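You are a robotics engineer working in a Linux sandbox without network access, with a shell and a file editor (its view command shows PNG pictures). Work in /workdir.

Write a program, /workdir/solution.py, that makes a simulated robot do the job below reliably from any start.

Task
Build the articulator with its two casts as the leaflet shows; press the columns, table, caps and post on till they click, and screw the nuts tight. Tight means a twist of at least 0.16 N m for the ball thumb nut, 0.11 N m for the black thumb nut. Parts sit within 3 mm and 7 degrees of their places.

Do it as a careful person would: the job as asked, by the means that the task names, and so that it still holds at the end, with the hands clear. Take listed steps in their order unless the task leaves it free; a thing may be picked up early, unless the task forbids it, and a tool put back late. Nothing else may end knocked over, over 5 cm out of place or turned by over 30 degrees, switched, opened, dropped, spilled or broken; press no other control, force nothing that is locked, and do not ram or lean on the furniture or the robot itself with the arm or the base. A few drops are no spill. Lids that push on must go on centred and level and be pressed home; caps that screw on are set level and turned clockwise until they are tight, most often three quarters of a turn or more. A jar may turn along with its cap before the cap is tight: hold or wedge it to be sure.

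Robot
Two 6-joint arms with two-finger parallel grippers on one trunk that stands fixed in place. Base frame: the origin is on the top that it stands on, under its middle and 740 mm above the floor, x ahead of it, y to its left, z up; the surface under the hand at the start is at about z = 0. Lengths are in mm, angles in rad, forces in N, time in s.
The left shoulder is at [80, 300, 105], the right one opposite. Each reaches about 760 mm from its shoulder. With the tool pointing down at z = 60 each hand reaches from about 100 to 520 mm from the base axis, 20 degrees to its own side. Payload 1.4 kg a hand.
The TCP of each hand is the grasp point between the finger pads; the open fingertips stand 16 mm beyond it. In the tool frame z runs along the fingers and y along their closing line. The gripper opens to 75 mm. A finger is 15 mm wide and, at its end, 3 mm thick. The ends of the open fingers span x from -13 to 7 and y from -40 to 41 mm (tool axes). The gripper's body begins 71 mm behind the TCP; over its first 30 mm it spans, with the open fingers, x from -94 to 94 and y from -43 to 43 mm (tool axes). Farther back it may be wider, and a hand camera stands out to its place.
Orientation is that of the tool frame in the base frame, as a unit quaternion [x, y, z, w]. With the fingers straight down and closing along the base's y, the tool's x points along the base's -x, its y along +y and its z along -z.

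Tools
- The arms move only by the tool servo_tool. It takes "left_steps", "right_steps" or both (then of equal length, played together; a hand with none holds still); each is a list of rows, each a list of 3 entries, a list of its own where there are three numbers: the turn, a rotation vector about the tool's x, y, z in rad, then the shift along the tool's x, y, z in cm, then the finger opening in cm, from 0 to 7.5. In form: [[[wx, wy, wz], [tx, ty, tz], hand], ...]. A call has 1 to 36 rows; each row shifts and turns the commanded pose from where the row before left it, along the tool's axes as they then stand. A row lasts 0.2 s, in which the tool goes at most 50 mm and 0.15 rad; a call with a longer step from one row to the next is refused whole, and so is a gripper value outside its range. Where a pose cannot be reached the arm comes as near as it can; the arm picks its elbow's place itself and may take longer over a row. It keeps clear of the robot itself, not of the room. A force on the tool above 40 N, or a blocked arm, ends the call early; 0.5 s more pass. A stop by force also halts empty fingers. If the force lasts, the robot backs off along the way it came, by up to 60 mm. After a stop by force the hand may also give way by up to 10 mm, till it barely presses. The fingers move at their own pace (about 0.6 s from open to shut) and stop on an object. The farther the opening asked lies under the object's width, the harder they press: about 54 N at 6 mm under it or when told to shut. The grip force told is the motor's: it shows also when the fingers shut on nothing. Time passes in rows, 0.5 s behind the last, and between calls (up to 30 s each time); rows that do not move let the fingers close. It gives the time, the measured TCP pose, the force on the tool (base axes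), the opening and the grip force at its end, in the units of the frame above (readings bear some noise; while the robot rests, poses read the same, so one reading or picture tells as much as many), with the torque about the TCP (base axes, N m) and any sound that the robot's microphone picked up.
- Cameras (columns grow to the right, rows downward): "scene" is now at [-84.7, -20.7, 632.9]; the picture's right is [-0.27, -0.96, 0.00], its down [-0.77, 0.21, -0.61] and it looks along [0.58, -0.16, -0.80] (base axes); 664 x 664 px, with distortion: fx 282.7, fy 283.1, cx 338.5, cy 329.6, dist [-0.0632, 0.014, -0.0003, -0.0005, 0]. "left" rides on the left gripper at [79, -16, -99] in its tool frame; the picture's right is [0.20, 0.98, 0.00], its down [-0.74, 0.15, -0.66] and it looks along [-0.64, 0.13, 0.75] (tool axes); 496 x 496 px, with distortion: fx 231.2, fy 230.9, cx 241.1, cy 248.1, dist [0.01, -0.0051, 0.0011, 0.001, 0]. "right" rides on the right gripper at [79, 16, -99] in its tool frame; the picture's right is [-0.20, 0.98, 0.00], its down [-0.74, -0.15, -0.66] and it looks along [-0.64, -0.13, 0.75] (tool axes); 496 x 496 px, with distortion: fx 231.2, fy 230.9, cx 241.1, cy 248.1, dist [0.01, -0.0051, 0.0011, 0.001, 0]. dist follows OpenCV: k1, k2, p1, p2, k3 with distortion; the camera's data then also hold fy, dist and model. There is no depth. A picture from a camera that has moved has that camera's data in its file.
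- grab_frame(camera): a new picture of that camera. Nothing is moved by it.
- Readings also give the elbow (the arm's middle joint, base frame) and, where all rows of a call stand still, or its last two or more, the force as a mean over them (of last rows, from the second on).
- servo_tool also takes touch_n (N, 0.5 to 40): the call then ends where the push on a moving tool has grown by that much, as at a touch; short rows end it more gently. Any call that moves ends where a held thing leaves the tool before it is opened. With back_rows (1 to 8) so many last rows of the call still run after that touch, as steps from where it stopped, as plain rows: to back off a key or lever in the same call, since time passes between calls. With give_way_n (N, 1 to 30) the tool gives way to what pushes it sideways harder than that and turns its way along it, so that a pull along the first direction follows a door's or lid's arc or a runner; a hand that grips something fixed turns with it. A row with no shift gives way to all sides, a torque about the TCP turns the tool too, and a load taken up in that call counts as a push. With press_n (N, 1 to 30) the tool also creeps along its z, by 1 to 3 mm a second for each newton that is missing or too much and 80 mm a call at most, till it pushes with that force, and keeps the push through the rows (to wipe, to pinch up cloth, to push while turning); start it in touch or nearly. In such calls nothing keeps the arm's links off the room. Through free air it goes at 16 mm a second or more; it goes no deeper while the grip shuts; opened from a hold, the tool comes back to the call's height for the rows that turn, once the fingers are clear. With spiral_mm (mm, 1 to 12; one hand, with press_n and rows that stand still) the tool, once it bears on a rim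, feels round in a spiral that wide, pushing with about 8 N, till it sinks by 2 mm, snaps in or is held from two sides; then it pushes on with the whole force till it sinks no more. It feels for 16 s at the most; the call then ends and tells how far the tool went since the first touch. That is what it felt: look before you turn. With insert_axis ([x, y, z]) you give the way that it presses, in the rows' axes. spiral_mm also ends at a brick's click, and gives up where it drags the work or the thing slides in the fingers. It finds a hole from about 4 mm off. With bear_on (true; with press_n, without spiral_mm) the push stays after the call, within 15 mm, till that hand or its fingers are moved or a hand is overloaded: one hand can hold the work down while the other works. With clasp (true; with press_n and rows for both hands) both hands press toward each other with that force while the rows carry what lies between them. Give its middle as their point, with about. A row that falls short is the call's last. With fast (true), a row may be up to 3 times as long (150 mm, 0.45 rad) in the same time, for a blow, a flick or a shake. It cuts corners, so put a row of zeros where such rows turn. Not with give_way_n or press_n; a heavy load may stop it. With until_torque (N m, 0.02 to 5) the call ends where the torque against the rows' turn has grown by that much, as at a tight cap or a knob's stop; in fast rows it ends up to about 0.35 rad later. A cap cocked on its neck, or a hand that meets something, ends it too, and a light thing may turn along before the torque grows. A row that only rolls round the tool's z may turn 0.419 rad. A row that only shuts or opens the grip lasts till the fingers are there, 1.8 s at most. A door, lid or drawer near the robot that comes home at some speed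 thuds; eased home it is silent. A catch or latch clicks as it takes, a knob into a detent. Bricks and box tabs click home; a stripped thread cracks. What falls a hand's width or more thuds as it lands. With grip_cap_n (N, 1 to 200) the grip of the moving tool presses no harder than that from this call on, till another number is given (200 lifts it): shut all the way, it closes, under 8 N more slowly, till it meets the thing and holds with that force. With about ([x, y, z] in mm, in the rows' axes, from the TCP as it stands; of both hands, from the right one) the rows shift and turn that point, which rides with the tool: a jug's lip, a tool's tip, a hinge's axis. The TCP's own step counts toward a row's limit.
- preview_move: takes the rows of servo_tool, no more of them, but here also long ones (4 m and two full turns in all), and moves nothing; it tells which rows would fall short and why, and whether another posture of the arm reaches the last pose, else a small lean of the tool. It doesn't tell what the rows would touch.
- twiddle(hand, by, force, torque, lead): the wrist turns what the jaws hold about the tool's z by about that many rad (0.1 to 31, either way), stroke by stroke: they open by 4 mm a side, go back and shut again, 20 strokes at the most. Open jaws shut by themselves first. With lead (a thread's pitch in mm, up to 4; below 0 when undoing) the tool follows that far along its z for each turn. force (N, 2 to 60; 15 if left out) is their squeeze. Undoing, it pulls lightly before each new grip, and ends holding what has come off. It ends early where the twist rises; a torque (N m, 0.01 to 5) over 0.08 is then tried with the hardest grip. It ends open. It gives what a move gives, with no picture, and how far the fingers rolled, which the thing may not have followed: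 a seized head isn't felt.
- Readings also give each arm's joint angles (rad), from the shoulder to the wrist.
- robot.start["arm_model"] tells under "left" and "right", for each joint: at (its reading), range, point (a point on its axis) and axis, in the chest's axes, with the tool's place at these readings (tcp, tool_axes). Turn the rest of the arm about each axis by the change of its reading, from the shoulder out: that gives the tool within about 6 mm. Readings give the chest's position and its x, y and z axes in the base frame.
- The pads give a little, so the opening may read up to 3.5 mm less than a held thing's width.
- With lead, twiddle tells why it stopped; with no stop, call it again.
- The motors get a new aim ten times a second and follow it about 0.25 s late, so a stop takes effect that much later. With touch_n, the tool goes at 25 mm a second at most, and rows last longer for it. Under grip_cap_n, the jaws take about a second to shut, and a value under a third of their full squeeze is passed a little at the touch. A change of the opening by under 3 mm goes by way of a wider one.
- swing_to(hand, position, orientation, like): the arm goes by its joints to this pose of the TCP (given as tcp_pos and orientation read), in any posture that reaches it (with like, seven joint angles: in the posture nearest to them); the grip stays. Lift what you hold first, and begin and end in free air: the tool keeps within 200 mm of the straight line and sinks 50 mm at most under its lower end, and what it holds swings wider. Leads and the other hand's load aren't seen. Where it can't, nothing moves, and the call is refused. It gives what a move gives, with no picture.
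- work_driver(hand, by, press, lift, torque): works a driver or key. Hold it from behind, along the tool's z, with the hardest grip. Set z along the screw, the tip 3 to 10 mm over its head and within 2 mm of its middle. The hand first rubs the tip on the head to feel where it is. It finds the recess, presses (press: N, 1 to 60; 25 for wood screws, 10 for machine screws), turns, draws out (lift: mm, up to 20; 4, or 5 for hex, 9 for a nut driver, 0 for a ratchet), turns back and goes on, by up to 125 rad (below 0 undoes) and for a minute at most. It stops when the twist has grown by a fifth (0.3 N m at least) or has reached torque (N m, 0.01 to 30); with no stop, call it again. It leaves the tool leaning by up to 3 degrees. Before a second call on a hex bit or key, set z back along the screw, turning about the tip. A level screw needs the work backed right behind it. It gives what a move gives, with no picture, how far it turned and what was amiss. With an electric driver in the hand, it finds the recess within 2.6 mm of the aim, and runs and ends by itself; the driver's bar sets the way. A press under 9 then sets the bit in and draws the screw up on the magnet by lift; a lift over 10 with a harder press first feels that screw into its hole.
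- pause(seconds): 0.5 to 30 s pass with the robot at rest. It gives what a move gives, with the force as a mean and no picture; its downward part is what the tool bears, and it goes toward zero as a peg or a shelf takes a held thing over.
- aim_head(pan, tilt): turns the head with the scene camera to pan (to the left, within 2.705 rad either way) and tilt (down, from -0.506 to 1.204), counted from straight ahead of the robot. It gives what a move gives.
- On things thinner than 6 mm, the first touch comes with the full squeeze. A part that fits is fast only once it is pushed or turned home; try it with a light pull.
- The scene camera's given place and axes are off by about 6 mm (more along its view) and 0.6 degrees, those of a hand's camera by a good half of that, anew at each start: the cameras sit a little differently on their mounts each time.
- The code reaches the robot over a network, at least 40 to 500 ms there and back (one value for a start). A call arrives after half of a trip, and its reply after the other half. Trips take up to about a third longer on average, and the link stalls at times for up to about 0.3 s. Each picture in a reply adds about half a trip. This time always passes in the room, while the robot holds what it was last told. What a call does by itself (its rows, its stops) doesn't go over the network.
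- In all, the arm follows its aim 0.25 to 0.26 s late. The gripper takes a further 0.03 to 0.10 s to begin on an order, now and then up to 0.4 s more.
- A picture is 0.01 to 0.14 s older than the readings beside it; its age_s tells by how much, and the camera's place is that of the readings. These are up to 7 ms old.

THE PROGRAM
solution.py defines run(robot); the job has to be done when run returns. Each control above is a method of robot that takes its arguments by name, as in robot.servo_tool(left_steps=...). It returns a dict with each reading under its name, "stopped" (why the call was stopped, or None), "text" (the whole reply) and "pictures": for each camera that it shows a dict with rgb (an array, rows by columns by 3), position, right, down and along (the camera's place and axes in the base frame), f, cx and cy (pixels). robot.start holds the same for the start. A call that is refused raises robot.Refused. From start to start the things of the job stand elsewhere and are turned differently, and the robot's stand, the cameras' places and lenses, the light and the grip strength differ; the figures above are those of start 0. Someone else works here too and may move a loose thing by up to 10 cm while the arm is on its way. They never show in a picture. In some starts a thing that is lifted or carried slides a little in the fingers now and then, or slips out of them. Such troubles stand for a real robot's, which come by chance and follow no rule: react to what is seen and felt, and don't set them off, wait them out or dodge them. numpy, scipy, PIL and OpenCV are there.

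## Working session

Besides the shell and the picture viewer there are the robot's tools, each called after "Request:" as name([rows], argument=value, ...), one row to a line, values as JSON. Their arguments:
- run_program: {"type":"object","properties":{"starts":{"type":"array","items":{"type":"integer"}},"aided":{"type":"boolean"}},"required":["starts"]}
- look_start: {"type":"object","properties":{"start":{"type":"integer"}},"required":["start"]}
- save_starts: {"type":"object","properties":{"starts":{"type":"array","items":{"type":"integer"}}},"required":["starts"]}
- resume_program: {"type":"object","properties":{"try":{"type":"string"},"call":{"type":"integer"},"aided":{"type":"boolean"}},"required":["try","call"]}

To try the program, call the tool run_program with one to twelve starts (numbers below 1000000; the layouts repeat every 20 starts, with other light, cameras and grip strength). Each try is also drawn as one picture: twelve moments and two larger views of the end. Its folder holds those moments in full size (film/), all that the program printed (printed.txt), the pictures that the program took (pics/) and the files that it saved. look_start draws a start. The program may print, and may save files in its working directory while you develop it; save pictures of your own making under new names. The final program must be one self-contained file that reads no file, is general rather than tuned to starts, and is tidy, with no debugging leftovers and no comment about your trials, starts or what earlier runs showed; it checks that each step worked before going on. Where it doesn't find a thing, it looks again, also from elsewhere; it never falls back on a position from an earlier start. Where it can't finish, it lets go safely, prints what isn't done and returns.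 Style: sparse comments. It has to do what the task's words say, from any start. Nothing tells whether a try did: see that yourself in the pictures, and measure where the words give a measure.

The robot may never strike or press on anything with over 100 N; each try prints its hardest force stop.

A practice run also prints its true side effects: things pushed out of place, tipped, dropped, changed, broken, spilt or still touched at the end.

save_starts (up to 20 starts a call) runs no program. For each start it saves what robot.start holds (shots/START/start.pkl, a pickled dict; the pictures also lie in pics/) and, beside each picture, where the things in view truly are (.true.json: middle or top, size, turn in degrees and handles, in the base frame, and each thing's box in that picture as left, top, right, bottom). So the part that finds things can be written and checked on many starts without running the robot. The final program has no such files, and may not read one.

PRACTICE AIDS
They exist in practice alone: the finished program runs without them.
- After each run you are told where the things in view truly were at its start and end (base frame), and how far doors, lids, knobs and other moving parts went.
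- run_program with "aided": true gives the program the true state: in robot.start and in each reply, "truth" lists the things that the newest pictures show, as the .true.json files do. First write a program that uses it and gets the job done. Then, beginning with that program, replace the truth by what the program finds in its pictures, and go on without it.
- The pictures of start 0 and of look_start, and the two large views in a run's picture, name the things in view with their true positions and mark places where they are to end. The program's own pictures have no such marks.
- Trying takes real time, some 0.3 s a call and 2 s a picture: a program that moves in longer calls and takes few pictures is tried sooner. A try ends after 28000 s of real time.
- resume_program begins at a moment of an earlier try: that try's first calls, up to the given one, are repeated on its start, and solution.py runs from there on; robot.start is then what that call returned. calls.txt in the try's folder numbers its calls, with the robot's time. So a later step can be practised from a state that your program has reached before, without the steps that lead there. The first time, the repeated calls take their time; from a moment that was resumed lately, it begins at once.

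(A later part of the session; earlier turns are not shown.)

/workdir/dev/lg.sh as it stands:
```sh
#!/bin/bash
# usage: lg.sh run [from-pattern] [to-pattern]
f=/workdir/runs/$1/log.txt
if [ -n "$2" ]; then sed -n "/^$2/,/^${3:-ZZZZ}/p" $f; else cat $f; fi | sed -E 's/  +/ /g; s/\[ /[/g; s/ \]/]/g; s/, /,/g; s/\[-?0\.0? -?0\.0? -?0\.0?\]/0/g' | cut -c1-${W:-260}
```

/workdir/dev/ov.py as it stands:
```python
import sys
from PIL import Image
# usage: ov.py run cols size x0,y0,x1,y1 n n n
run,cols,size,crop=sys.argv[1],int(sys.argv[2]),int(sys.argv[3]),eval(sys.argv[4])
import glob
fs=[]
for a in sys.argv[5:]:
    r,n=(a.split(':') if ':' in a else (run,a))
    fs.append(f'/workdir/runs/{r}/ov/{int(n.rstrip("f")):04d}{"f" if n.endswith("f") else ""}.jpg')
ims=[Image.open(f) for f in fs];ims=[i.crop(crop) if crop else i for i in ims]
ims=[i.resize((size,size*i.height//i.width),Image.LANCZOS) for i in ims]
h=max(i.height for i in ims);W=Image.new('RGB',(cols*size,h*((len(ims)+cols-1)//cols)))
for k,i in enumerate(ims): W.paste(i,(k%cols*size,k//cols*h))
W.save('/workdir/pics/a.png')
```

Request:
run_program(starts=[36,37,38,39,40,41,42,43,44,45,46,47])

```text
start 36: the program ran to its end; ended at 1204 s after 494 calls; force stops 0; side effects: none; picture: runs/018_start36/film.png
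truly, at the start (base frame, mm): cross bar middle [230.0, 55.0, 13.0], turned -90.0 degrees; green mounting plate middle [225.0, -200.0, 16.0], turned -90.0 degrees; yellow lower cast middle [230.0, -297.0, 28.0], turned -90.0 degrees; pink wax bite middle [327.0, 60.0, 14.0], turned -90.0 degrees; blue upper cast middle [230.0, -394.0, 32.0], turned -90.0 degrees; orange mounting plate middle [320.0, -240.0, 22.0], turned -90.0 degrees; upper frame middle [372.0, -360.0, 21.0], turned -90.0 degrees; yellow lock pin middle [415.0, -170.0, 37.0], turned -90.0 degrees; yellow lock pin middle [415.0, -210.0, 37.0], turned -90.0 degrees; incisal pin middle [417.0, -248.0, 73.0], turned -79.0 degrees; red column middle [420.0, 155.0, 51.0], turned -90.0 degrees; blue column middle [420.0, 220.0, 51.0], turned -90.0 degrees; ball thumb nut middle [360.0, 155.0, 24.0], turned -90.0 degrees; ball thumb nut middle [360.0, 220.0, 24.0], turned -90.0 degrees; incisal table middle [300.0, 155.0, 14.0], turned -90.0 degrees; black thumb nut middle [405.0, -50.0, 15.0], turned -90.0 degrees
truly, at the end (base frame, mm): cross bar middle [309.0, -84.0, 99.0], turned -91.0 degrees; green mounting plate middle [249.0, -84.0, 34.0], turned -92.0 degrees; yellow lower cast middle [249.0, -84.0, 55.0], turned -92.0 degrees; pink wax bite middle [250.0, -84.0, 77.0], turned -93.0 degrees; blue upper cast middle [249.0, -85.0, 102.0], turned -93.0 degrees; orange mounting plate middle [249.0, -84.0, 132.0], turned -93.0 degrees; upper frame middle [251.0, -84.0, 140.0], turned -91.0 degrees; yellow lock pin middle [311.0, -57.0, 124.0], turned -64.0 degrees; yellow lock pin middle [310.0, -112.0, 124.0], turned -47.0 degrees; incisal pin middle [192.0, -84.0, 103.0], turned -28.0 degrees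; red column middle [310.0, -30.0, 69.0], turned -78.0 degrees; blue column middle [308.0, -140.0, 69.0], turned -138.0 degrees; ball thumb nut middle [308.0, -140.0, 120.0], turned -145.0 degrees; ball thumb nut middle [310.0, -30.0, 120.0], turned 157.0 degrees; incisal table middle [191.0, -83.0, 32.0], turned -110.0 degrees; black thumb nut middle [243.0, -84.0, 144.0], turned -112.0 degrees
the left ball nut is not where it was
The articulator is built.
t 1204 calls 494 cpu 288

start 37: the program ran to its end; ended at 1210 s after 509 calls; force stops 0; side effects: none; picture: runs/018_start37/film.png
truly, at the start (base frame, mm): cross bar middle [230.0, 55.0, 13.0], turned -90.0 degrees; green mounting plate middle [225.0, -200.0, 16.0], turned -90.0 degrees; yellow lower cast middle [230.0, -297.0, 28.0], turned -90.0 degrees; pink wax bite middle [327.0, 60.0, 14.0], turned -90.0 degrees; blue upper cast middle [230.0, -394.0, 32.0], turned -90.0 degrees; orange mounting plate middle [320.0, -240.0, 22.0], turned -90.0 degrees; upper frame middle [371.0, -360.0, 21.0], turned -90.0 degrees; yellow lock pin middle [415.0, -170.0, 37.0], turned -90.0 degrees; yellow lock pin middle [415.0, -210.0, 37.0], turned -90.0 degrees; incisal pin middle [415.0, -250.0, 73.0], turned -90.0 degrees; red column middle [420.0, 155.0, 51.0], turned -90.0 degrees; blue column middle [420.0, 220.0, 51.0], turned -90.0 degrees; ball thumb nut middle [360.0, 155.0, 24.0], turned -90.0 degrees; ball thumb nut middle [360.0, 220.0, 24.0], turned -90.0 degrees; incisal table middle [300.0, 155.0, 14.0], turned -90.0 degrees; black thumb nut middle [405.0, -50.0, 15.0], turned -90.0 degrees
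truly, at the end (base frame, mm): cross bar middle [310.0, -84.0, 99.0], turned -90.0 degrees; green mounting plate middle [250.0, -85.0, 34.0], turned -91.0 degrees; yellow lower cast middle [250.0, -85.0, 55.0], turned -90.0 degrees; pink wax bite middle [250.0, -85.0, 77.0], turned -91.0 degrees; blue upper cast middle [249.0, -85.0, 102.0], turned -92.0 degrees; orange mounting plate middle [249.0, -85.0, 132.0], turned -91.0 degrees; upper frame middle [252.0, -85.0, 139.0], turned -89.0 degrees; yellow lock pin middle [311.0, -112.0, 124.0], turned -44.0 degrees; yellow lock pin middle [310.0, -56.0, 124.0], turned -40.0 degrees; incisal pin middle [192.0, -85.0, 103.0], turned -16.0 degrees; red column middle [310.0, -30.0, 69.0], turned -82.0 degrees; blue column middle [310.0, -140.0, 69.0], turned -135.0 degrees; ball thumb nut middle [310.0, -30.0, 120.0], turned -170.0 degrees; ball thumb nut middle [310.0, -140.0, 120.0], turned -157.0 degrees; incisal table middle [192.0, -85.0, 32.0], turned -102.0 degrees; black thumb nut middle [243.0, -85.0, 144.0], turned -158.0 degrees
the cross bar slipped out of the right hand
The articulator is built.
t 1210 calls 509 cpu 303

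start 38: the program ran to its end; ended at 1243 s after 477 calls; force stops 0; side effects: none; picture: runs/018_start38/film.png
truly, at the start (base frame, mm): cross bar middle [230.0, 55.0, 13.0], turned -90.0 degrees; green mounting plate middle [225.0, -200.0, 16.0], turned -90.0 degrees; yellow lower cast middle [230.0, -297.0, 28.0], turned -90.0 degrees; pink wax bite middle [327.0, 60.0, 14.0], turned -90.0 degrees; orange mounting plate middle [320.0, -240.0, 22.0], turned -90.0 degrees; upper frame middle [371.0, -360.0, 21.0], turned -90.0 degrees; yellow lock pin middle [415.0, -170.0, 37.0], turned -90.0 degrees; yellow lock pin middle [415.0, -210.0, 37.0], turned -90.0 degrees; incisal pin middle [415.0, -250.0, 73.0], turned -90.0 degrees; red column middle [420.0, 155.0, 51.0], turned -90.0 degrees; blue column middle [420.0, 220.0, 51.0], turned -90.0 degrees; ball thumb nut middle [360.0, 155.0, 24.0], turned -90.0 degrees; ball thumb nut middle [360.0, 220.0, 24.0], turned -90.0 degrees; incisal table middle [300.0, 155.0, 14.0], turned -90.0 degrees; black thumb nut middle [405.0, -50.0, 15.0], turned -90.0 degrees; teal condyle cap middle [240.0, 160.0, 14.0], turned -90.0 degrees
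truly, at the end (base frame, mm): cross bar middle [310.0, -85.0, 99.0], turned -90.0 degrees; green mounting plate middle [250.0, -85.0, 34.0], turned -91.0 degrees; yellow lower cast middle [250.0, -85.0, 55.0], turned -91.0 degrees; pink wax bite middle [251.0, -85.0, 77.0], turned -93.0 degrees; blue upper cast middle [250.0, -85.0, 102.0], turned -94.0 degrees; orange mounting plate middle [249.0, -84.0, 132.0], turned -94.0 degrees; upper frame middle [252.0, -85.0, 140.0], turned -91.0 degrees; yellow lock pin middle [311.0, -57.0, 124.0], turned -75.0 degrees; yellow lock pin middle [310.0, -113.0, 124.0], turned -49.0 degrees; incisal pin middle [192.0, -85.0, 103.0], turned -21.0 degrees; red column middle [310.0, -30.0, 69.0], turned -59.0 degrees; blue column middle [310.0, -140.0, 69.0], turned -141.0 degrees; ball thumb nut middle [310.0, -140.0, 120.0], turned -156.0 degrees; ball thumb nut middle [310.0, -30.0, 120.0], turned -151.0 degrees; incisal table middle [192.0, -85.0, 32.0], turned -161.0 degrees; black thumb nut middle [244.0, -84.0, 144.0], turned -158.0 degrees
the incisal table is not where it was
The articulator is built.
t 1243 calls 477 cpu 288

start 39: the program ran to its end; ended at 1304 s after 497 calls; force stops 0; side effects: none; picture: runs/018_start39/film.png
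truly, at the start (base frame, mm): cross bar middle [230.0, 55.0, 13.0], turned -90.0 degrees; green mounting plate middle [225.0, -200.0, 16.0], turned -90.0 degrees; yellow lower cast middle [230.0, -297.0, 28.0], turned -90.0 degrees; pink wax bite middle [327.0, 60.0, 14.0], turned -90.0 degrees; orange mounting plate middle [320.0, -240.0, 22.0], turned -90.0 degrees; upper frame middle [371.0, -360.0, 21.0], turned -90.0 degrees; yellow lock pin middle [415.0, -170.0, 37.0], turned -90.0 degrees; yellow lock pin middle [415.0, -210.0, 37.0], turned -90.0 degrees; incisal pin middle [415.0, -250.0, 73.0], turned -90.0 degrees; red column middle [420.0, 155.0, 51.0], turned -90.0 degrees; blue column middle [420.0, 220.0, 51.0], turned -90.0 degrees; ball thumb nut middle [360.0, 155.0, 24.0], turned -90.0 degrees; ball thumb nut middle [360.0, 220.0, 24.0], turned -90.0 degrees; incisal table middle [300.0, 155.0, 14.0], turned -90.0 degrees; black thumb nut middle [405.0, -50.0, 15.0], turned -90.0 degrees; teal condyle cap middle [240.0, 160.0, 14.0], turned -90.0 degrees
truly, at the end (base frame, mm): cross bar middle [307.0, -85.0, 99.0], turned -93.0 degrees; green mounting plate middle [247.0, -82.0, 34.0], turned -93.0 degrees; yellow lower cast middle [247.0, -82.0, 55.0], turned -94.0 degrees; pink wax bite middle [248.0, -82.0, 77.0], turned -94.0 degrees; blue upper cast middle [247.0, -83.0, 102.0], turned -94.0 degrees; orange mounting plate middle [247.0, -83.0, 132.0], turned -93.0 degrees; upper frame middle [249.0, -82.0, 139.0], turned -93.0 degrees; yellow lock pin middle [309.0, -57.0, 124.0], turned -46.0 degrees; yellow lock pin middle [306.0, -113.0, 124.0], turned -42.0 degrees; incisal pin middle [190.0, -78.0, 103.0], turned -20.0 degrees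; red column middle [310.0, -30.0, 69.0], turned -70.0 degrees; blue column middle [304.0, -140.0, 69.0], turned -138.0 degrees; ball thumb nut middle [310.0, -30.0, 120.0], turned -146.0 degrees; ball thumb nut middle [304.0, -140.0, 120.0], turned -159.0 degrees; incisal table middle [189.0, -79.0, 32.0], turned -135.0 degrees; black thumb nut middle [241.0, -82.0, 144.0], turned -160.0 degrees
The articulator is built.
t 1303 calls 497 cpu 274

start 40: the program ran to its end; ended at 1185 s after 529 calls; force stops 0; side effects: none; picture: runs/018_start40/film.png
truly, at the start (base frame, mm): cross bar middle [230.0, 55.0, 13.0], turned -90.0 degrees; green mounting plate middle [225.0, -200.0, 16.0], turned -90.0 degrees; yellow lower cast middle [230.0, -297.0, 28.0], turned -90.0 degrees; pink wax bite middle [327.0, 60.0, 14.0], turned -90.0 degrees; blue upper cast middle [230.0, -394.0, 32.0], turned -90.0 degrees; orange mounting plate middle [320.0, -240.0, 22.0], turned -90.0 degrees; upper frame middle [371.0, -360.0, 21.0], turned -90.0 degrees; yellow lock pin middle [415.0, -170.0, 37.0], turned -90.0 degrees; yellow lock pin middle [415.0, -210.0, 37.0], turned -90.0 degrees; incisal pin middle [415.0, -250.0, 73.0], turned -90.0 degrees; red column middle [420.0, 155.0, 51.0], turned -90.0 degrees; blue column middle [420.0, 220.0, 51.0], turned -90.0 degrees; ball thumb nut middle [360.0, 155.0, 24.0], turned -90.0 degrees; ball thumb nut middle [360.0, 220.0, 24.0], turned -90.0 degrees; incisal table middle [300.0, 155.0, 14.0], turned -90.0 degrees; black thumb nut middle [405.0, -50.0, 15.0], turned -90.0 degrees
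truly, at the end (base frame, mm): cross bar middle [310.0, -84.0, 99.0], turned -89.0 degrees; green mounting plate middle [251.0, -85.0, 34.0], turned -90.0 degrees; yellow lower cast middle [251.0, -85.0, 55.0], turned -91.0 degrees; pink wax bite middle [251.0, -85.0, 77.0], turned -91.0 degrees; blue upper cast middle [250.0, -85.0, 102.0], turned -91.0 degrees; orange mounting plate middle [250.0, -85.0, 132.0], turned -93.0 degrees; upper frame middle [252.0, -84.0, 139.0], turned -90.0 degrees; yellow lock pin middle [311.0, -56.0, 124.0], turned -78.0 degrees; yellow lock pin middle [311.0, -112.0, 124.0], turned -32.0 degrees; incisal pin middle [193.0, -85.0, 103.0], turned -16.0 degrees; red column middle [310.0, -30.0, 69.0], turned -76.0 degrees; blue column middle [310.0, -140.0, 69.0], turned -127.0 degrees; ball thumb nut middle [310.0, -140.0, 120.0], turned -147.0 degrees; ball thumb nut middle [310.0, -30.0, 120.0], turned -154.0 degrees; incisal table middle [192.0, -85.0, 32.0], turned -112.0 degrees; black thumb nut middle [245.0, -84.0, 144.0], turned -165.0 degrees
the green plate slipped out of the right hand
the wax bite is not where it was
the upper cast slipped out of the right hand
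The articulator is built.
t 1185 calls 529 cpu 315

start 41: the program ran to its end; ended at 1153 s after 471 calls; force stops 0; side effects: none; picture: runs/018_start41/film.png
truly, at the start (base frame, mm): cross bar middle [230.0, 55.0, 13.0], turned -90.0 degrees; green mounting plate middle [225.0, -200.0, 16.0], turned -90.0 degrees; yellow lower cast middle [230.0, -297.0, 28.0], turned -90.0 degrees; pink wax bite middle [327.0, 60.0, 14.0], turned -90.0 degrees; orange mounting plate middle [320.0, -240.0, 22.0], turned -90.0 degrees; upper frame middle [371.0, -360.0, 21.0], turned -90.0 degrees; yellow lock pin middle [415.0, -170.0, 37.0], turned -90.0 degrees; yellow lock pin middle [415.0, -210.0, 37.0], turned -90.0 degrees; incisal pin middle [414.0, -253.0, 73.0], turned -87.0 degrees; red column middle [420.0, 155.0, 51.0], turned -90.0 degrees; blue column middle [420.0, 220.0, 51.0], turned -90.0 degrees; ball thumb nut middle [360.0, 155.0, 24.0], turned -90.0 degrees; ball thumb nut middle [360.0, 220.0, 24.0], turned -90.0 degrees; incisal table middle [300.0, 155.0, 14.0], turned -90.0 degrees; black thumb nut middle [405.0, -50.0, 15.0], turned -90.0 degrees; teal condyle cap middle [240.0, 160.0, 14.0], turned -90.0 degrees
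truly, at the end (base frame, mm): cross bar middle [310.0, -85.0, 99.0], turned -90.0 degrees; green mounting plate middle [250.0, -85.0, 34.0], turned -91.0 degrees; yellow lower cast middle [250.0, -85.0, 55.0], turned -91.0 degrees; pink wax bite middle [251.0, -85.0, 77.0], turned -92.0 degrees; blue upper cast middle [250.0, -85.0, 102.0], turned -92.0 degrees; orange mounting plate middle [251.0, -85.0, 132.0], turned -92.0 degrees; upper frame middle [253.0, -85.0, 139.0], turned -90.0 degrees; yellow lock pin middle [311.0, -56.0, 124.0], turned -44.0 degrees; yellow lock pin middle [311.0, -113.0, 124.0], turned -41.0 degrees; incisal pin middle [193.0, -85.0, 103.0], turned -23.0 degrees; red column middle [310.0, -30.0, 69.0], turned -56.0 degrees; blue column middle [310.0, -140.0, 69.0], turned -148.0 degrees; ball thumb nut middle [310.0, -140.0, 120.0], turned -146.0 degrees; ball thumb nut middle [310.0, -30.0, 120.0], turned -159.0 degrees; incisal table middle [192.0, -85.0, 32.0], turned -145.0 degrees; black thumb nut middle [245.0, -85.0, 144.0], turned -145.0 degrees
The articulator is built.
t 1153 calls 471 cpu 287

start 42: the program ran to its end; ended at 1198 s after 405 calls; force stops 3, the hardest at 54 N; side effects: none; picture: runs/018_start42/film.png
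truly, at the start (base frame, mm): cross bar middle [230.0, 55.0, 13.0], turned -90.0 degrees; green mounting plate middle [225.0, -200.0, 16.0], turned -90.0 degrees; yellow lower cast middle [230.0, -297.0, 28.0], turned -90.0 degrees; pink wax bite middle [327.0, 60.0, 14.0], turned -90.0 degrees; blue upper cast middle [230.0, -394.0, 32.0], turned -90.0 degrees; orange mounting plate middle [320.0, -240.0, 22.0], turned -90.0 degrees; upper frame middle [372.0, -360.0, 21.0], turned -90.0 degrees; yellow lock pin middle [415.0, -170.0, 37.0], turned -90.0 degrees; yellow lock pin middle [415.0, -210.0, 37.0], turned -90.0 degrees; incisal pin middle [416.0, -249.0, 73.0], turned -90.0 degrees; red column middle [420.0, 155.0, 51.0], turned -90.0 degrees; blue column middle [420.0, 220.0, 51.0], turned -90.0 degrees; ball thumb nut middle [360.0, 155.0, 24.0], turned -90.0 degrees; ball thumb nut middle [360.0, 220.0, 24.0], turned -90.0 degrees; incisal table middle [300.0, 155.0, 14.0], turned -90.0 degrees; black thumb nut middle [405.0, -50.0, 15.0], turned -90.0 degrees
truly, at the end (base frame, mm): cross bar middle [310.0, -84.0, 99.0], turned -90.0 degrees; green mounting plate middle [250.0, -85.0, 34.0], turned -90.0 degrees; yellow lower cast middle [250.0, -84.0, 55.0], turned -90.0 degrees; pink wax bite middle [251.0, -85.0, 77.0], turned -90.0 degrees; blue upper cast middle [250.0, -85.0, 102.0], turned -89.0 degrees; orange mounting plate middle [273.0, 100.0, 22.0], turned -68.0 degrees; upper frame middle [275.0, 101.0, 33.0], turned -71.0 degrees; yellow lock pin middle [415.0, -170.0, 37.0], turned -90.0 degrees; yellow lock pin middle [415.0, -210.0, 37.0], turned -90.0 degrees; incisal pin middle [416.0, -249.0, 73.0], turned -90.0 degrees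; red column middle [310.0, -30.0, 69.0], turned -55.0 degrees; blue column middle [310.0, -140.0, 69.0], turned -139.0 degrees; ball thumb nut middle [310.0, -30.0, 120.0], turned -109.0 degrees; ball thumb nut middle [310.0, -140.0, 120.0], turned -167.0 degrees; incisal table middle [192.0, -85.0, 32.0], turned 141.0 degrees; black thumb nut middle [267.0, 98.0, 40.0], turned -107.0 degrees
the incisal table is not where it was
the black nut does not sit right
the upper frame has lost its place
not found: upper frame, post
Not done: upper frame, black nut, post, left teal cap, right
t 1198 calls 405 cpu 519

start 43: the program ran to its end; ended at 1300 s after 582 calls; force stops 0; side effects: none; picture: runs/018_start43/film.png
truly, at the start (base frame, mm): cross bar middle [230.0, 55.0, 13.0], turned -90.0 degrees; green mounting plate middle [225.0, -200.0, 16.0], turned -90.0 degrees; yellow lower cast middle [230.0, -297.0, 28.0], turned -90.0 degrees; pink wax bite middle [327.0, 60.0, 14.0], turned -90.0 degrees; blue upper cast middle [230.0, -394.0, 32.0], turned -90.0 degrees; orange mounting plate middle [320.0, -240.0, 22.0], turned -90.0 degrees; upper frame middle [371.0, -360.0, 21.0], turned -90.0 degrees; yellow lock pin middle [415.0, -170.0, 37.0], turned -90.0 degrees; yellow lock pin middle [415.0, -210.0, 37.0], turned -90.0 degrees; incisal pin middle [415.0, -250.0, 73.0], turned -90.0 degrees; red column middle [420.0, 155.0, 51.0], turned -90.0 degrees; blue column middle [420.0, 220.0, 51.0], turned -90.0 degrees; ball thumb nut middle [360.0, 155.0, 24.0], turned -90.0 degrees; ball thumb nut middle [360.0, 220.0, 24.0], turned -90.0 degrees; incisal table middle [300.0, 155.0, 14.0], turned -90.0 degrees; black thumb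 nut middle [405.0, -50.0, 15.0], turned -90.0 degrees
truly, at the end (base frame, mm): cross bar middle [311.0, -85.0, 99.0], turned -91.0 degrees; green mounting plate middle [251.0, -84.0, 34.0], turned -90.0 degrees; yellow lower cast middle [251.0, -84.0, 55.0], turned -90.0 degrees; pink wax bite middle [251.0, -84.0, 77.0], turned -91.0 degrees; blue upper cast middle [250.0, -84.0, 102.0], turned -92.0 degrees; orange mounting plate middle [250.0, -83.0, 132.0], turned -92.0 degrees; upper frame middle [253.0, -84.0, 139.0], turned -91.0 degrees; yellow lock pin middle [312.0, -56.0, 124.0], turned -25.0 degrees; yellow lock pin middle [311.0, -112.0, 124.0], turned -46.0 degrees; incisal pin middle [193.0, -83.0, 103.0], turned -43.0 degrees; red column middle [312.0, -30.0, 69.0], turned -137.0 degrees; blue column middle [310.0, -140.0, 69.0], turned -136.0 degrees; ball thumb nut middle [310.0, -140.0, 120.0], turned -153.0 degrees; ball thumb nut middle [312.0, -30.0, 120.0], turned -127.0 degrees; incisal table middle [193.0, -84.0, 32.0], turned 101.0 degrees; black thumb nut middle [245.0, -83.0, 144.0], turned -175.0 degrees
this is the black nut
the incisal table is not where it was
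the lower cast slipped out of the right hand
the wax bite has lost its place
the upper frame slipped out of the right hand
the red column has lost its place
The articulator is built.
t 1300 calls 582 cpu 366

start 44: the program ran to its end; ended at 1941 s after 643 calls; force stops 1, the hardest at 44 N; side effects: ar cap1 is still touched; picture: runs/018_start44/film.png
truly, at the start (base frame, mm): cross bar middle [230.0, 55.0, 13.0], turned -90.0 degrees; green mounting plate middle [225.0, -200.0, 16.0], turned -90.0 degrees; yellow lower cast middle [230.0, -297.0, 28.0], turned -90.0 degrees; pink wax bite middle [327.0, 60.0, 14.0], turned -90.0 degrees; orange mounting plate middle [320.0, -240.0, 22.0], turned -90.0 degrees; upper frame middle [372.0, -360.0, 21.0], turned -90.0 degrees; yellow lock pin middle [415.0, -170.0, 37.0], turned -90.0 degrees; yellow lock pin middle [415.0, -210.0, 37.0], turned -90.0 degrees; incisal pin middle [416.0, -248.0, 73.0], turned -89.0 degrees; red column middle [420.0, 155.0, 51.0], turned -90.0 degrees; blue column middle [420.0, 220.0, 51.0], turned -90.0 degrees; ball thumb nut middle [360.0, 155.0, 24.0], turned -90.0 degrees; ball thumb nut middle [360.0, 220.0, 24.0], turned -90.0 degrees; incisal table middle [300.0, 155.0, 14.0], turned -90.0 degrees; black thumb nut middle [405.0, -50.0, 15.0], turned -90.0 degrees; teal condyle cap middle [240.0, 160.0, 14.0], turned -90.0 degrees
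truly, at the end (base frame, mm): cross bar middle [310.0, -84.0, 99.0], turned -90.0 degrees; green mounting plate middle [184.0, -145.0, 35.0], turned -6.0 degrees; yellow lower cast middle [182.0, -166.0, 35.0], turned -6.0 degrees; pink wax bite middle [214.0, -193.0, 35.0], turned -34.0 degrees; blue upper cast middle [209.0, -221.0, 37.0], turned -8.0 degrees; orange mounting plate middle [270.0, -235.0, 22.0], turned -171.0 degrees; upper frame middle [271.0, -235.0, 29.0], turned -170.0 degrees; yellow lock pin middle [415.0, -170.0, 37.0], turned -90.0 degrees; yellow lock pin middle [415.0, -210.0, 37.0], turned -90.0 degrees; incisal pin middle [416.0, -248.0, 73.0], turned -89.0 degrees; red column middle [310.0, -30.0, 69.0], turned -84.0 degrees; blue column middle [310.0, -140.0, 69.0], turned -144.0 degrees; ball thumb nut middle [310.0, -140.0, 120.0], turned -138.0 degrees; ball thumb nut middle [310.0, -30.0, 120.0], turned -142.0 degrees; incisal table middle [192.0, -85.0, 32.0], turned -111.0 degrees; black thumb nut middle [269.0, -229.0, 34.0], turned 124.0 degrees
the red column has lost its place
the red column has lost its place
the left teal cap is not where it was
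the red column has lost its place
not found: base
the red column has lost its place
Not done: red column, blue column, cross bar, left ball nut,
t 1941 calls 643 cpu 708

start 45: the program ran to its end; ended at 1172 s after 477 calls; force stops 0; side effects: none; picture: runs/018_start45/film.png
truly, at the start (base frame, mm): cross bar middle [230.0, 55.0, 13.0], turned -90.0 degrees; green mounting plate middle [225.0, -200.0, 16.0], turned -90.0 degrees; yellow lower cast middle [230.0, -297.0, 28.0], turned -90.0 degrees; pink wax bite middle [327.0, 60.0, 14.0], turned -90.0 degrees; orange mounting plate middle [320.0, -240.0, 22.0], turned -90.0 degrees; upper frame middle [371.0, -360.0, 21.0], turned -90.0 degrees; yellow lock pin middle [415.0, -170.0, 37.0], turned -90.0 degrees; yellow lock pin middle [415.0, -210.0, 37.0], turned -90.0 degrees; incisal pin middle [415.0, -250.0, 73.0], turned -90.0 degrees; red column middle [420.0, 155.0, 51.0], turned -90.0 degrees; blue column middle [420.0, 220.0, 51.0], turned -90.0 degrees; ball thumb nut middle [360.0, 155.0, 24.0], turned -90.0 degrees; ball thumb nut middle [360.0, 220.0, 24.0], turned -90.0 degrees; incisal table middle [300.0, 155.0, 14.0], turned -90.0 degrees; black thumb nut middle [405.0, -50.0, 15.0], turned -90.0 degrees; teal condyle cap middle [240.0, 160.0, 14.0], turned -90.0 degrees
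truly, at the end (base frame, mm): cross bar middle [310.0, -84.0, 99.0], turned -90.0 degrees; green mounting plate middle [251.0, -85.0, 34.0], turned -90.0 degrees; yellow lower cast middle [251.0, -85.0, 55.0], turned -90.0 degrees; pink wax bite middle [252.0, -85.0, 77.0], turned -91.0 degrees; blue upper cast middle [251.0, -85.0, 102.0], turned -91.0 degrees; orange mounting plate middle [251.0, -85.0, 132.0], turned -92.0 degrees; upper frame middle [253.0, -85.0, 139.0], turned -90.0 degrees; yellow lock pin middle [311.0, -56.0, 124.0], turned -47.0 degrees; yellow lock pin middle [311.0, -112.0, 124.0], turned -31.0 degrees; incisal pin middle [193.0, -86.0, 103.0], turned -24.0 degrees; red column middle [310.0, -30.0, 69.0], turned -78.0 degrees; blue column middle [310.0, -140.0, 69.0], turned -137.0 degrees; ball thumb nut middle [310.0, -30.0, 120.0], turned -138.0 degrees; ball thumb nut middle [310.0, -140.0, 120.0], turned -169.0 degrees; incisal table middle [192.0, -85.0, 32.0], turned -111.0 degrees; black thumb nut middle [245.0, -85.0, 144.0], turned -145.0 degrees
The articulator is built.
t 1172 calls 477 cpu 264

start 46: the program ran to its end; ended at 1100 s after 459 calls; force stops 0; side effects: none; picture: runs/018_start46/film.png
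truly, at the start (base frame, mm): cross bar middle [230.0, 55.0, 13.0], turned -90.0 degrees; green mounting plate middle [225.0, -200.0, 16.0], turned -90.0 degrees; yellow lower cast middle [230.0, -297.0, 28.0], turned -90.0 degrees; pink wax bite middle [327.0, 60.0, 14.0], turned -90.0 degrees; blue upper cast middle [230.0, -394.0, 32.0], turned -90.0 degrees; orange mounting plate middle [320.0, -240.0, 22.0], turned -90.0 degrees; upper frame middle [372.0, -360.0, 21.0], turned -90.0 degrees; yellow lock pin middle [415.0, -170.0, 37.0], turned -90.0 degrees; yellow lock pin middle [415.0, -210.0, 37.0], turned -90.0 degrees; incisal pin middle [417.0, -248.0, 73.0], turned -85.0 degrees; red column middle [420.0, 155.0, 51.0], turned -90.0 degrees; blue column middle [420.0, 220.0, 51.0], turned -90.0 degrees; ball thumb nut middle [360.0, 155.0, 24.0], turned -90.0 degrees; ball thumb nut middle [360.0, 220.0, 24.0], turned -90.0 degrees; incisal table middle [300.0, 155.0, 14.0], turned -90.0 degrees; black thumb nut middle [405.0, -50.0, 15.0], turned -90.0 degrees
truly, at the end (base frame, mm): cross bar middle [310.0, -85.0, 99.0], turned -90.0 degrees; green mounting plate middle [251.0, -85.0, 34.0], turned -91.0 degrees; yellow lower cast middle [251.0, -85.0, 55.0], turned -91.0 degrees; pink wax bite middle [252.0, -86.0, 77.0], turned -92.0 degrees; blue upper cast middle [251.0, -85.0, 102.0], turned -93.0 degrees; orange mounting plate middle [252.0, -85.0, 132.0], turned -93.0 degrees; upper frame middle [253.0, -85.0, 139.0], turned -90.0 degrees; yellow lock pin middle [312.0, -56.0, 124.0], turned -42.0 degrees; yellow lock pin middle [311.0, -113.0, 124.0], turned -32.0 degrees; incisal pin middle [193.0, -85.0, 103.0], turned -36.0 degrees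; red column middle [310.0, -31.0, 69.0], turned -69.0 degrees; blue column middle [310.0, -141.0, 69.0], turned -121.0 degrees; ball thumb nut middle [310.0, -141.0, 120.0], turned -136.0 degrees; ball thumb nut middle [311.0, -31.0, 120.0], turned -156.0 degrees; incisal table middle [192.0, -85.0, 32.0], turned 179.0 degrees; black thumb nut middle [246.0, -85.0, 144.0], turned -155.0 degrees
The articulator is built.
t 1100 calls 459 cpu 275

start 47: the program ran to its end; ended at 1117 s after 456 calls; force stops 0; side effects: none; picture: runs/018_start47/film.png
truly, at the start (base frame, mm): cross bar middle [230.0, 55.0, 13.0], turned -90.0 degrees; green mounting plate middle [225.0, -200.0, 16.0], turned -90.0 degrees; yellow lower cast middle [230.0, -297.0, 28.0], turned -90.0 degrees; pink wax bite middle [327.0, 60.0, 14.0], turned -90.0 degrees; orange mounting plate middle [320.0, -240.0, 22.0], turned -90.0 degrees; upper frame middle [372.0, -360.0, 21.0], turned -90.0 degrees; yellow lock pin middle [415.0, -170.0, 37.0], turned -90.0 degrees; yellow lock pin middle [415.0, -210.0, 37.0], turned -90.0 degrees; incisal pin middle [417.0, -248.0, 73.0], turned -82.0 degrees; red column middle [420.0, 155.0, 51.0], turned -90.0 degrees; blue column middle [420.0, 220.0, 51.0], turned -90.0 degrees; ball thumb nut middle [360.0, 155.0, 24.0], turned -90.0 degrees; ball thumb nut middle [360.0, 220.0, 24.0], turned -90.0 degrees; incisal table middle [300.0, 155.0, 14.0], turned -90.0 degrees; black thumb nut middle [405.0, -50.0, 15.0], turned -90.0 degrees; teal condyle cap middle [240.0, 160.0, 14.0], turned -90.0 degrees
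truly, at the end (base frame, mm): cross bar middle [310.0, -85.0, 99.0], turned -89.0 degrees; green mounting plate middle [250.0, -85.0, 34.0], turned -91.0 degrees; yellow lower cast middle [250.0, -85.0, 55.0], turned -91.0 degrees; pink wax bite middle [250.0, -85.0, 77.0], turned -92.0 degrees; blue upper cast middle [249.0, -84.0, 102.0], turned -94.0 degrees; orange mounting plate middle [250.0, -84.0, 132.0], turned -95.0 degrees; upper frame middle [252.0, -84.0, 139.0], turned -91.0 degrees; yellow lock pin middle [311.0, -56.0, 124.0], turned -38.0 degrees; yellow lock pin middle [310.0, -113.0, 124.0], turned -45.0 degrees; incisal pin middle [192.0, -84.0, 103.0], turned -32.0 degrees; red column middle [310.0, -30.0, 69.0], turned -76.0 degrees; blue column middle [310.0, -140.0, 69.0], turned -144.0 degrees; ball thumb nut middle [310.0, -140.0, 120.0], turned -131.0 degrees; ball thumb nut middle [310.0, -30.0, 120.0], turned -156.0 degrees; incisal table middle [192.0, -85.0, 32.0], turned -99.0 degrees; black thumb nut middle [244.0, -83.0, 144.0], turned -151.0 degrees
The articulator is built.
t 1117 calls 456 cpu 264
```

```bash
cd /workdir; W=200 dev/lg.sh 018_start42 "ADD black nut" | grep -vE "^SNAP" | sed -E 's/ M \[[^]]*\]//' | head -75
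```

```text
ADD black nut
 plan 1.5s right c0.37 grip0 pitch 8 slant 8 yaw 86
301 t739 r=16rows [-75.5 -48.7 142.8] [-0.41 0.04 -1.45] g43 -> [406.0,-44.3,71.2] F [1.0,1.6,2.9] gap 43.4 0.0
302 LOOK right 0.7s all 0.82 {'left ball nut': [0.59,211.17,0.61,0.43],'black nut': [0.8,256.79,0.94,1.0]}
303 t741 r=4rows [6.7 1.5 35.] 0 g43 -> [404.3,-44.3,36.1] F [-0.5,0.2,1.4] gap 43.4 0.1
304 LOOK right 0.4s all 0.80 {}
305 t742 r=2rows [-0.1 0.8 5.4] 0 g43 -> [404.1,-43.2,32.8] F [-0.5,0.0,1.8] gap 43.4 0.1
306 t744 r=1rows 0 0 g0 grip_cap_n=200 -> [404.0,-42.8,32.3] F [-5.1,-3.2,0.2] gap 28.7 60.2
307 t744 r=2rows [-3.1 -0.4 -15.1] 0 g0 -> [403.8,-41.8,43.8] F [1.0,0.4,-2.7] gap 28.7 60.1
308 t749 r=15rows [47.1 127.2 -169.9] [0.13 0.03 0.71] g0 -> [241.8,-75.8,189.6] F [2.7,2.4,2.9] gap 28.7 59.9
309 LOOK right 1.1s all 0.89 {'black nut': [0.92,176.73,0.94,0.67]}
310 t752 r=4rows [3.9 0. 13.3] [0.01 -0.01 0.01] g0 -> [240.4,-77.7,177.6] F [3.5,3.9,2.6] gap 28.7 60.3
311 LOOK right 1.2s all 0.89 {'black nut': [0.89,178.43,0.88,0.68]}
 off [-0.12 -1.35 0.49] [-0.27 0.4 -0.] in hand [0.68 -0.06 22.62]
312 t755 r=7rows [2.3 0. 13.] 0 g0 touch_n=14 -> [237.8,-78.4,167.2] F [2.1,1.8,14.4] gap 28.7 60.3
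313 LOOK right 1.3s all 0.80 {'right ball nut': [0.54,112.17,0.83,0.43],'upper cast': [0.21,237.45,0.84,0.32],'orange plate': [0.38,171.98,0.91,0.31],'black nut': [0.78,178.27,0.85,0.68]}
 seen [-1.87 -1.52 6.29] [0.09 -0.12 0.]
314 t758 r=5rows [-0.6 0.9 -18.8] 0 g38 -> [236.9,-79.7,181.7] F [-2.5,-3.3,-3.6] gap 38.0 0.1
315 LOOK right 1.2s all 0.81 {'right ball nut': [0.59,103.78,0.85,0.42],'upper cast': [0.41,216.49,0.9,0.32],'orange plate': [0.35,185.31,0.84,0.36],'black nut': [0.74,244.73,0.91,1.0]}
 ends [-7.75 -1.77 26.11] [0.03 -1.57 44.82]
the black nut does not sit right
ADD black nut
 plan 1.7s left c0.47 grip0 pitch 24 slant 24 yaw -72
316 t765 r=11rows [10.6 -340.1 -47.1] [0.38 -0.22 1.08] g38 -> [311.0,-392.7,215.6] F [2.1,-0.8,3.3] gap 38.0 0.1
317 t768 l=14rows [-158.6 -498.6 67.4] [0.6 -0.04 1.51] g43 -> [246.2,-79.7,206.2] F [-3.7,8.7,-5.6] gap 43.6 0.0
318 LOOK left 0.9s all 0.85 {'black nut': [0.78,221.6,0.89,1.0]}
319 t771 l=4rows [14.8 1.9 33.] 0 g43 -> [248.6,-75.3,169.5] F [3.4,-8.3,3.4] gap 43.6 0.0
320 LOOK left 0.7s all 0.85 {}
321 t773 l=2rows [1.1 0.9 4.3] [0. -0.01 0.] g43 -> [250.0,-76.1,166.1] F [-0.9,2.0,-0.7] gap 43.6 0.0
322 t774 l=1rows 0 0 g0 grip_cap_n=200 -> [250.0,-76.1,165.9] F [2.4,-4.8,3.6] gap 28.4 59.9
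323 t776 l=3rows [-6.1 0.6 -14.8] 0 g0 -> [249.1,-73.9,180.6] F [3.8,-6.9,1.7] gap 28.4 59.8
324 t778 l=6rows [-3.7 -3.4 -7.9] [-0.26 0. -0.66] g0 -> [246.6,-77.2,188.7] F [2.0,-3.9,1.1] gap 28.4 59.4
 FIND 5.9s {} still ['upper frame']
325 LOOK left 9.7s all 0.65 {'left ball nut': [0.55,110.25,0.63,0.49],'right ball nut': [0.24,37.16,0.32,0.21],'orange plate': [0.38,225.47,0.35,0.48],'upper frame': [0.33,932.82,0.55,0.64],'black nut
the upper frame has lost its place
326 t793 l=23rows [4.9 516.3 -28.1] [-0.34 0.02 -0.86] g0 -> [309.4,389.2,212.8] F [3.0,0.7,-0.6] gap 28.4 59.9
327 t796 r=9rows [67.8 345.4 -4.7] [-0.42 0.21 -0.86] g75 -> [224.7,-75.0,224.2] F [-0.5,-2.0,-2.6] gap 74.8 0.0
328 LOOK right 0.8s all 0.80 {'upper cast': [0.58,285.59,0.97,0.5],'orange plate': [0.33,404.55,0.07,1.0]}
 FIND 3.9s {} still ['upper frame']
329 t803 r=9rows [-32. -348.8 -10.3] [0.42 -0.2 0.86] g75 -> [312.3,-389.7,214.8] F [2.6,-0.4,2.1] gap 74.8 0.1
330 LOOK scene 0.6s all 0.85 {'red column': [0.46,39.8,0.77,0.49],'wax bite': [0.59,68.39,0.55,0.54],'orange plate': [0.48,189.59,0.08,1.0]}
 FIND 5.3s {} still ['upper frame']
331 t812 r=7rows [100.1 252.5 22.2] [-0.24 0.34 -0.77] g75 -> [226.2,-151.2,179.2] F [-2.7,-1.7,-2.3] gap 74.8 0.1
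332 LOOK right 0.7s all 0.84 {'orange plate': [0.3,255.06,0.02,0.58]}
 FIND 6.5s {} still ['upper frame']
333 t821 r=5rows [-139. 32.1 17.4] [-0.03 -0.11 0.01] g75 -> [337.4,-60.2,180.9] F [-5.2,-4.6,-4.7] gap 74.8 0.1
334 LOOK right 0.5s all 0.84 {'orange plate': [0.31,329.52,0.02,0.52]}
 FIND 3.8s {} still ['upper frame']
335 t829 r=10rows [53.6 -340.5 -73.1] [0.31 -0.24 0.75] g75 -> [307.5,-388.5,213.4] F [-4.0,-0.2,-4.1] gap 74.8 0.1
336 t833 l=18rows [32.5 -417.3 87.] [0.19 0.43 1.] g0 -> [237.9,9.1,138.0] F [-4.8,7.2,-5.2] gap 28.3 60.5
337 LOOK left 0.9s all 0.73 {'base': [0.5,351.98,0.94,0.2],'green plate': [0.31,156.02,0.03,0.42],'orange plate': [0.35,232.95,0.07,0.48],'black nut': [0.79,144.8,0.74,0.64]}
 FIND 7.4s {} still ['upper frame']
338 t847 l=19rows [-4. 421.5 -92.4] [-0.21 -0.42 -1.] g0 -> [306.0,391.9,215.7] F [0.6,-0.9,-2.0] gap 28.3 59.9
339 t848 r=5rows [12.6 173.6 80.9] [-0.14 0.36 -0.51] g75 -> [340.5,-224.1,133.3] F [-6.0,-0.8,-2.8] gap 74.8 0.0
340 LOOK right 0.5s all 0.91 {'upper cast': [0.3,60.49,0.99,0.06]}
 FIND 5.9s {} still ['upper frame']
341 t857 r=5rows [9.5 -171.6 -88.9] [0.15 -0.36 0.51] g75 -> [307.5,-390.3,217.8] F [1.0,1.2,-2.1] gap 74.8 0.1
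342 t860 l=13rows [-23.1 -283.5 89.2] [0.14 0.42 0.73] g0 -> [344.8,119.2,138.6] F [-6.2,2.7,-5.3] gap 28.3 59.7
343 LOOK left 0.8s all 0.90 {'black nut': [0.85,144.67,0.92,0.64]}
 FIND 6.9s {} still ['upper frame']
344 t872 l=13rows [40. 281.1 -91.3] [-0.15 -0.42 -0.73] g0 -> [309.6,388.6,216.6] F [3.1,0.2,0.4] gap 28.3 60.0
345 t873 r=4rows [108.1 33.4 54.] [-0.07 0.35 -0.23] g75 -> [234.8,-336.3,135.8] F [2.4,-1.1,2.1] gap 74.8 0.0
346 LOOK right 0.4s all 0.96 {}
 FIND 5.5s {} still ['upper frame']
347 t881 r=4rows [-100. -39.3 -65.1] [0.07 -0.35 0.22] g75 -> [312.1,-386.5,215.7] F [-3.0,1.5,-3.7] gap 74.8 0.0
348 t884 l=11rows [97.6 -219.7 63.7] [0.14 0.42 0.77] g0 -> [235.7,179.9,138.1] F [3.9,-1.3,0.6] gap 28.3 59.6
 FIND 12.1s {} still ['upper frame','post']
349 LOOK left 14.1s all 0.83 {'post': [0.2,112.99,0.97,1.0],'left teal cap': [0.47,143.28,0.15,1.0],'right teal cap': [0.48,151.57,0.73,1.0],'black nut': [0.88,144.53,0.93,0.64]}
 FIND 11.5s {} still ['upper frame','post']
350 t913 l=11rows [-76.6 227.8 -69.8] [-0.15 -0.42 -0.77] g0 -> [307.5,393.2,218.1] F [-3.4,-1.9,-7.2] gap 28.3 60.2
351 t914 r=3rows [-4.9 11.3 83.9] [-0.06 0.35 -0.17] g75 -> [342.9,-387.5,135.5] F [-1.0,0.5,-0.2] gap 74.8 0.1
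352 LOOK right 0.3s all 0.97 {}
 FIND 10.7s {} still ['upper frame','post']
353 t928 r=11rows [35.3 346.9 -34.1] [-0.15 -0.02 -0.7] g75 -> [256.2,-67.6,181.1] F [-0.9,-1.4,1.2] gap 74.8 0.1
354 LOOK right 0.8s all 0.78 {'incisal table': [0.57,286.64,0.86,1.0],'orange plate': [0.3,481.74,0.09,1.0]}
```

```bash
cd /workdir; python3 dev/ov.py 018_start42 3 640 250,350,750,850 311 313 315; W=200 dev/lg.sh 018_start44 "ADD black nut" | grep -vE "^SNAP" | sed -E 's/ M \[[^]]*\]//' | grep -E "^ADD|lost|not |stroke |FIND|force|ends|seen" | head -60
```

```text
ADD black nut
 seen [-0.43 -0.38 5.8] [0.11 0.03 0.]
 ends [-6.09 -0.39 25.28] [0.24 0.96 44.86]
ADD black nut
 stroke 15 [-0.03 -0.18 5.7] M 0.08 {'step': 36,'grip_cap_n': 22,'fast': True} base [4.48 -0.04] 0.03
 stroke 15 [-0.02 -0.18 5.] M 0.1 {'step': 36,'grip_cap_n': 22,'fast': True} base [4.44 -0.12] 0.01
 stroke 15 [-0.04 -0.22 4.4] M 0.08 {'step': 36,'grip_cap_n': 22,'fast': True} base [4.58 -0.01] 0.06
 stroke 15 [-0.04 -0.24 3.74] M 0.08 {'step': 36,'grip_cap_n': 22,'fast': True} base [4.46 0.03] 0.15
 stroke 15 [-0.06 -0.27 3.18] M 0.07 {'step': 36,'grip_cap_n': 22,'fast': True} base [4.51 -0.07] 0.07
 stroke 15 [-0.08 -0.29 2.73] M 0.11 {'step': 36,'grip_cap_n': 22,'fast': True} base [4.52 -0.04] 0.13
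 stroke 15 [-0.11 -0.31 2.23] M 0.06 {'step': 36,'grip_cap_n': 22,'fast': True} base [4.56 -0.11] 0.16
 stroke 15 [-0.13 -0.34 1.67] M 0.04 {'step': 36,'grip_cap_n': 22,'fast': True} base [4.63 0.04] 0.16
 stroke 15 [-0.16 -0.35 1.08] M 0.11 {'step': 36,'grip_cap_n': 22,'fast': True} base [4.58 -0.02] 0.14
 stroke 15 [-0.15 -0.31 0.52] M 0.39 {'step': 36,'grip_cap_n': 22,'fast': True,'until_torque': 0.1} base [4.23 -0.13] -0.48
 stroke 3 [-0.15 -0.28 0.45] M 0.43 {'step': 12,'grip_cap_n': 24.36860068259385,'until_torque': 0.16999999999999998} base [4.36 -0.45] -0.48
 stroke 0 [-0.15 -0.3 0.47] M -0.1 {'step': 12,'grip_cap_n': 28.36860068259385,'until_torque': 0.16999999999999998} stopped in row 6 (right hand): the torque grew by base [4.48 0.45] 0.3
ADD post
 seen [0.21 0.23 -0.32] [-0.25 -0.08 0.]
 ends [0.32 0.16 10.63] [-0.13 -1.35 -59.84]
ADD left teal cap
 seen [0.2 0.46 0.27] [0.7 -0.13 0.]
 FIND 3.6s {} still ['base']
the red column has lost its place
 FIND 2.7s {} still ['base']
 FIND 2.2s {} still ['base']
 FIND 2.0s {} still ['base']
 FIND 2.4s {} still ['base','rack']
 FIND 2.5s {} still ['base','rack']
 FIND 3.7s {} still ['base','rack']
 FIND 3.5s {} still ['base','rack']
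 FIND 3.4s {'rack': ([415,-208],0,[0.95,230.81,0.77,0.83])} still ['base']
 FIND 1.9s {} still ['base']
 FIND 1.8s {'base': ([310,-85],0,[0.93,604.76,0.9,0.51])} still []
ADD left teal cap
 FIND 1.9s {} still ['base']
the red column has lost its place
 FIND 2.0s {} still ['base']
 FIND 3.0s {} still ['base']
 FIND 2.1s {} still ['base']
 FIND 5.0s {} still ['base','red cap']
 FIND 4.6s {} still ['base','red cap']
 FIND 6.1s {} still ['base','red cap']
 FIND 4.3s {'red cap': ([405,-109],0,[0.98,97.5,0.76,1.0])} still ['base']
 FIND 2.6s {} still ['base']
 FIND 2.6s {} still ['base']
 FIND 2.2s {} still ['base']
 FIND 0.6s {} still ['base']
 FIND 2.6s {} still ['base']
 FIND 2.5s {} still ['base']
 FIND 2.8s {} still ['base']
 FIND 1.9s {} still ['base']
 FIND 2.3s {} still ['base']
 FIND 1.9s {} still ['base']
 FIND 1.6s {} still ['base']
 FIND 2.6s {} still ['base']
 FIND 2.4s {'base': ([310,-85],0,[0.9,384.77,0.87,0.46])} still []
ADD left teal cap
 FIND 2.7s {} still ['left teal cap']
 FIND 2.9s {} still ['left teal cap']
 FIND 4.4s {'left teal cap': ([353,-295],0,[0.96,55.63,0.98,1.0])} still []
```

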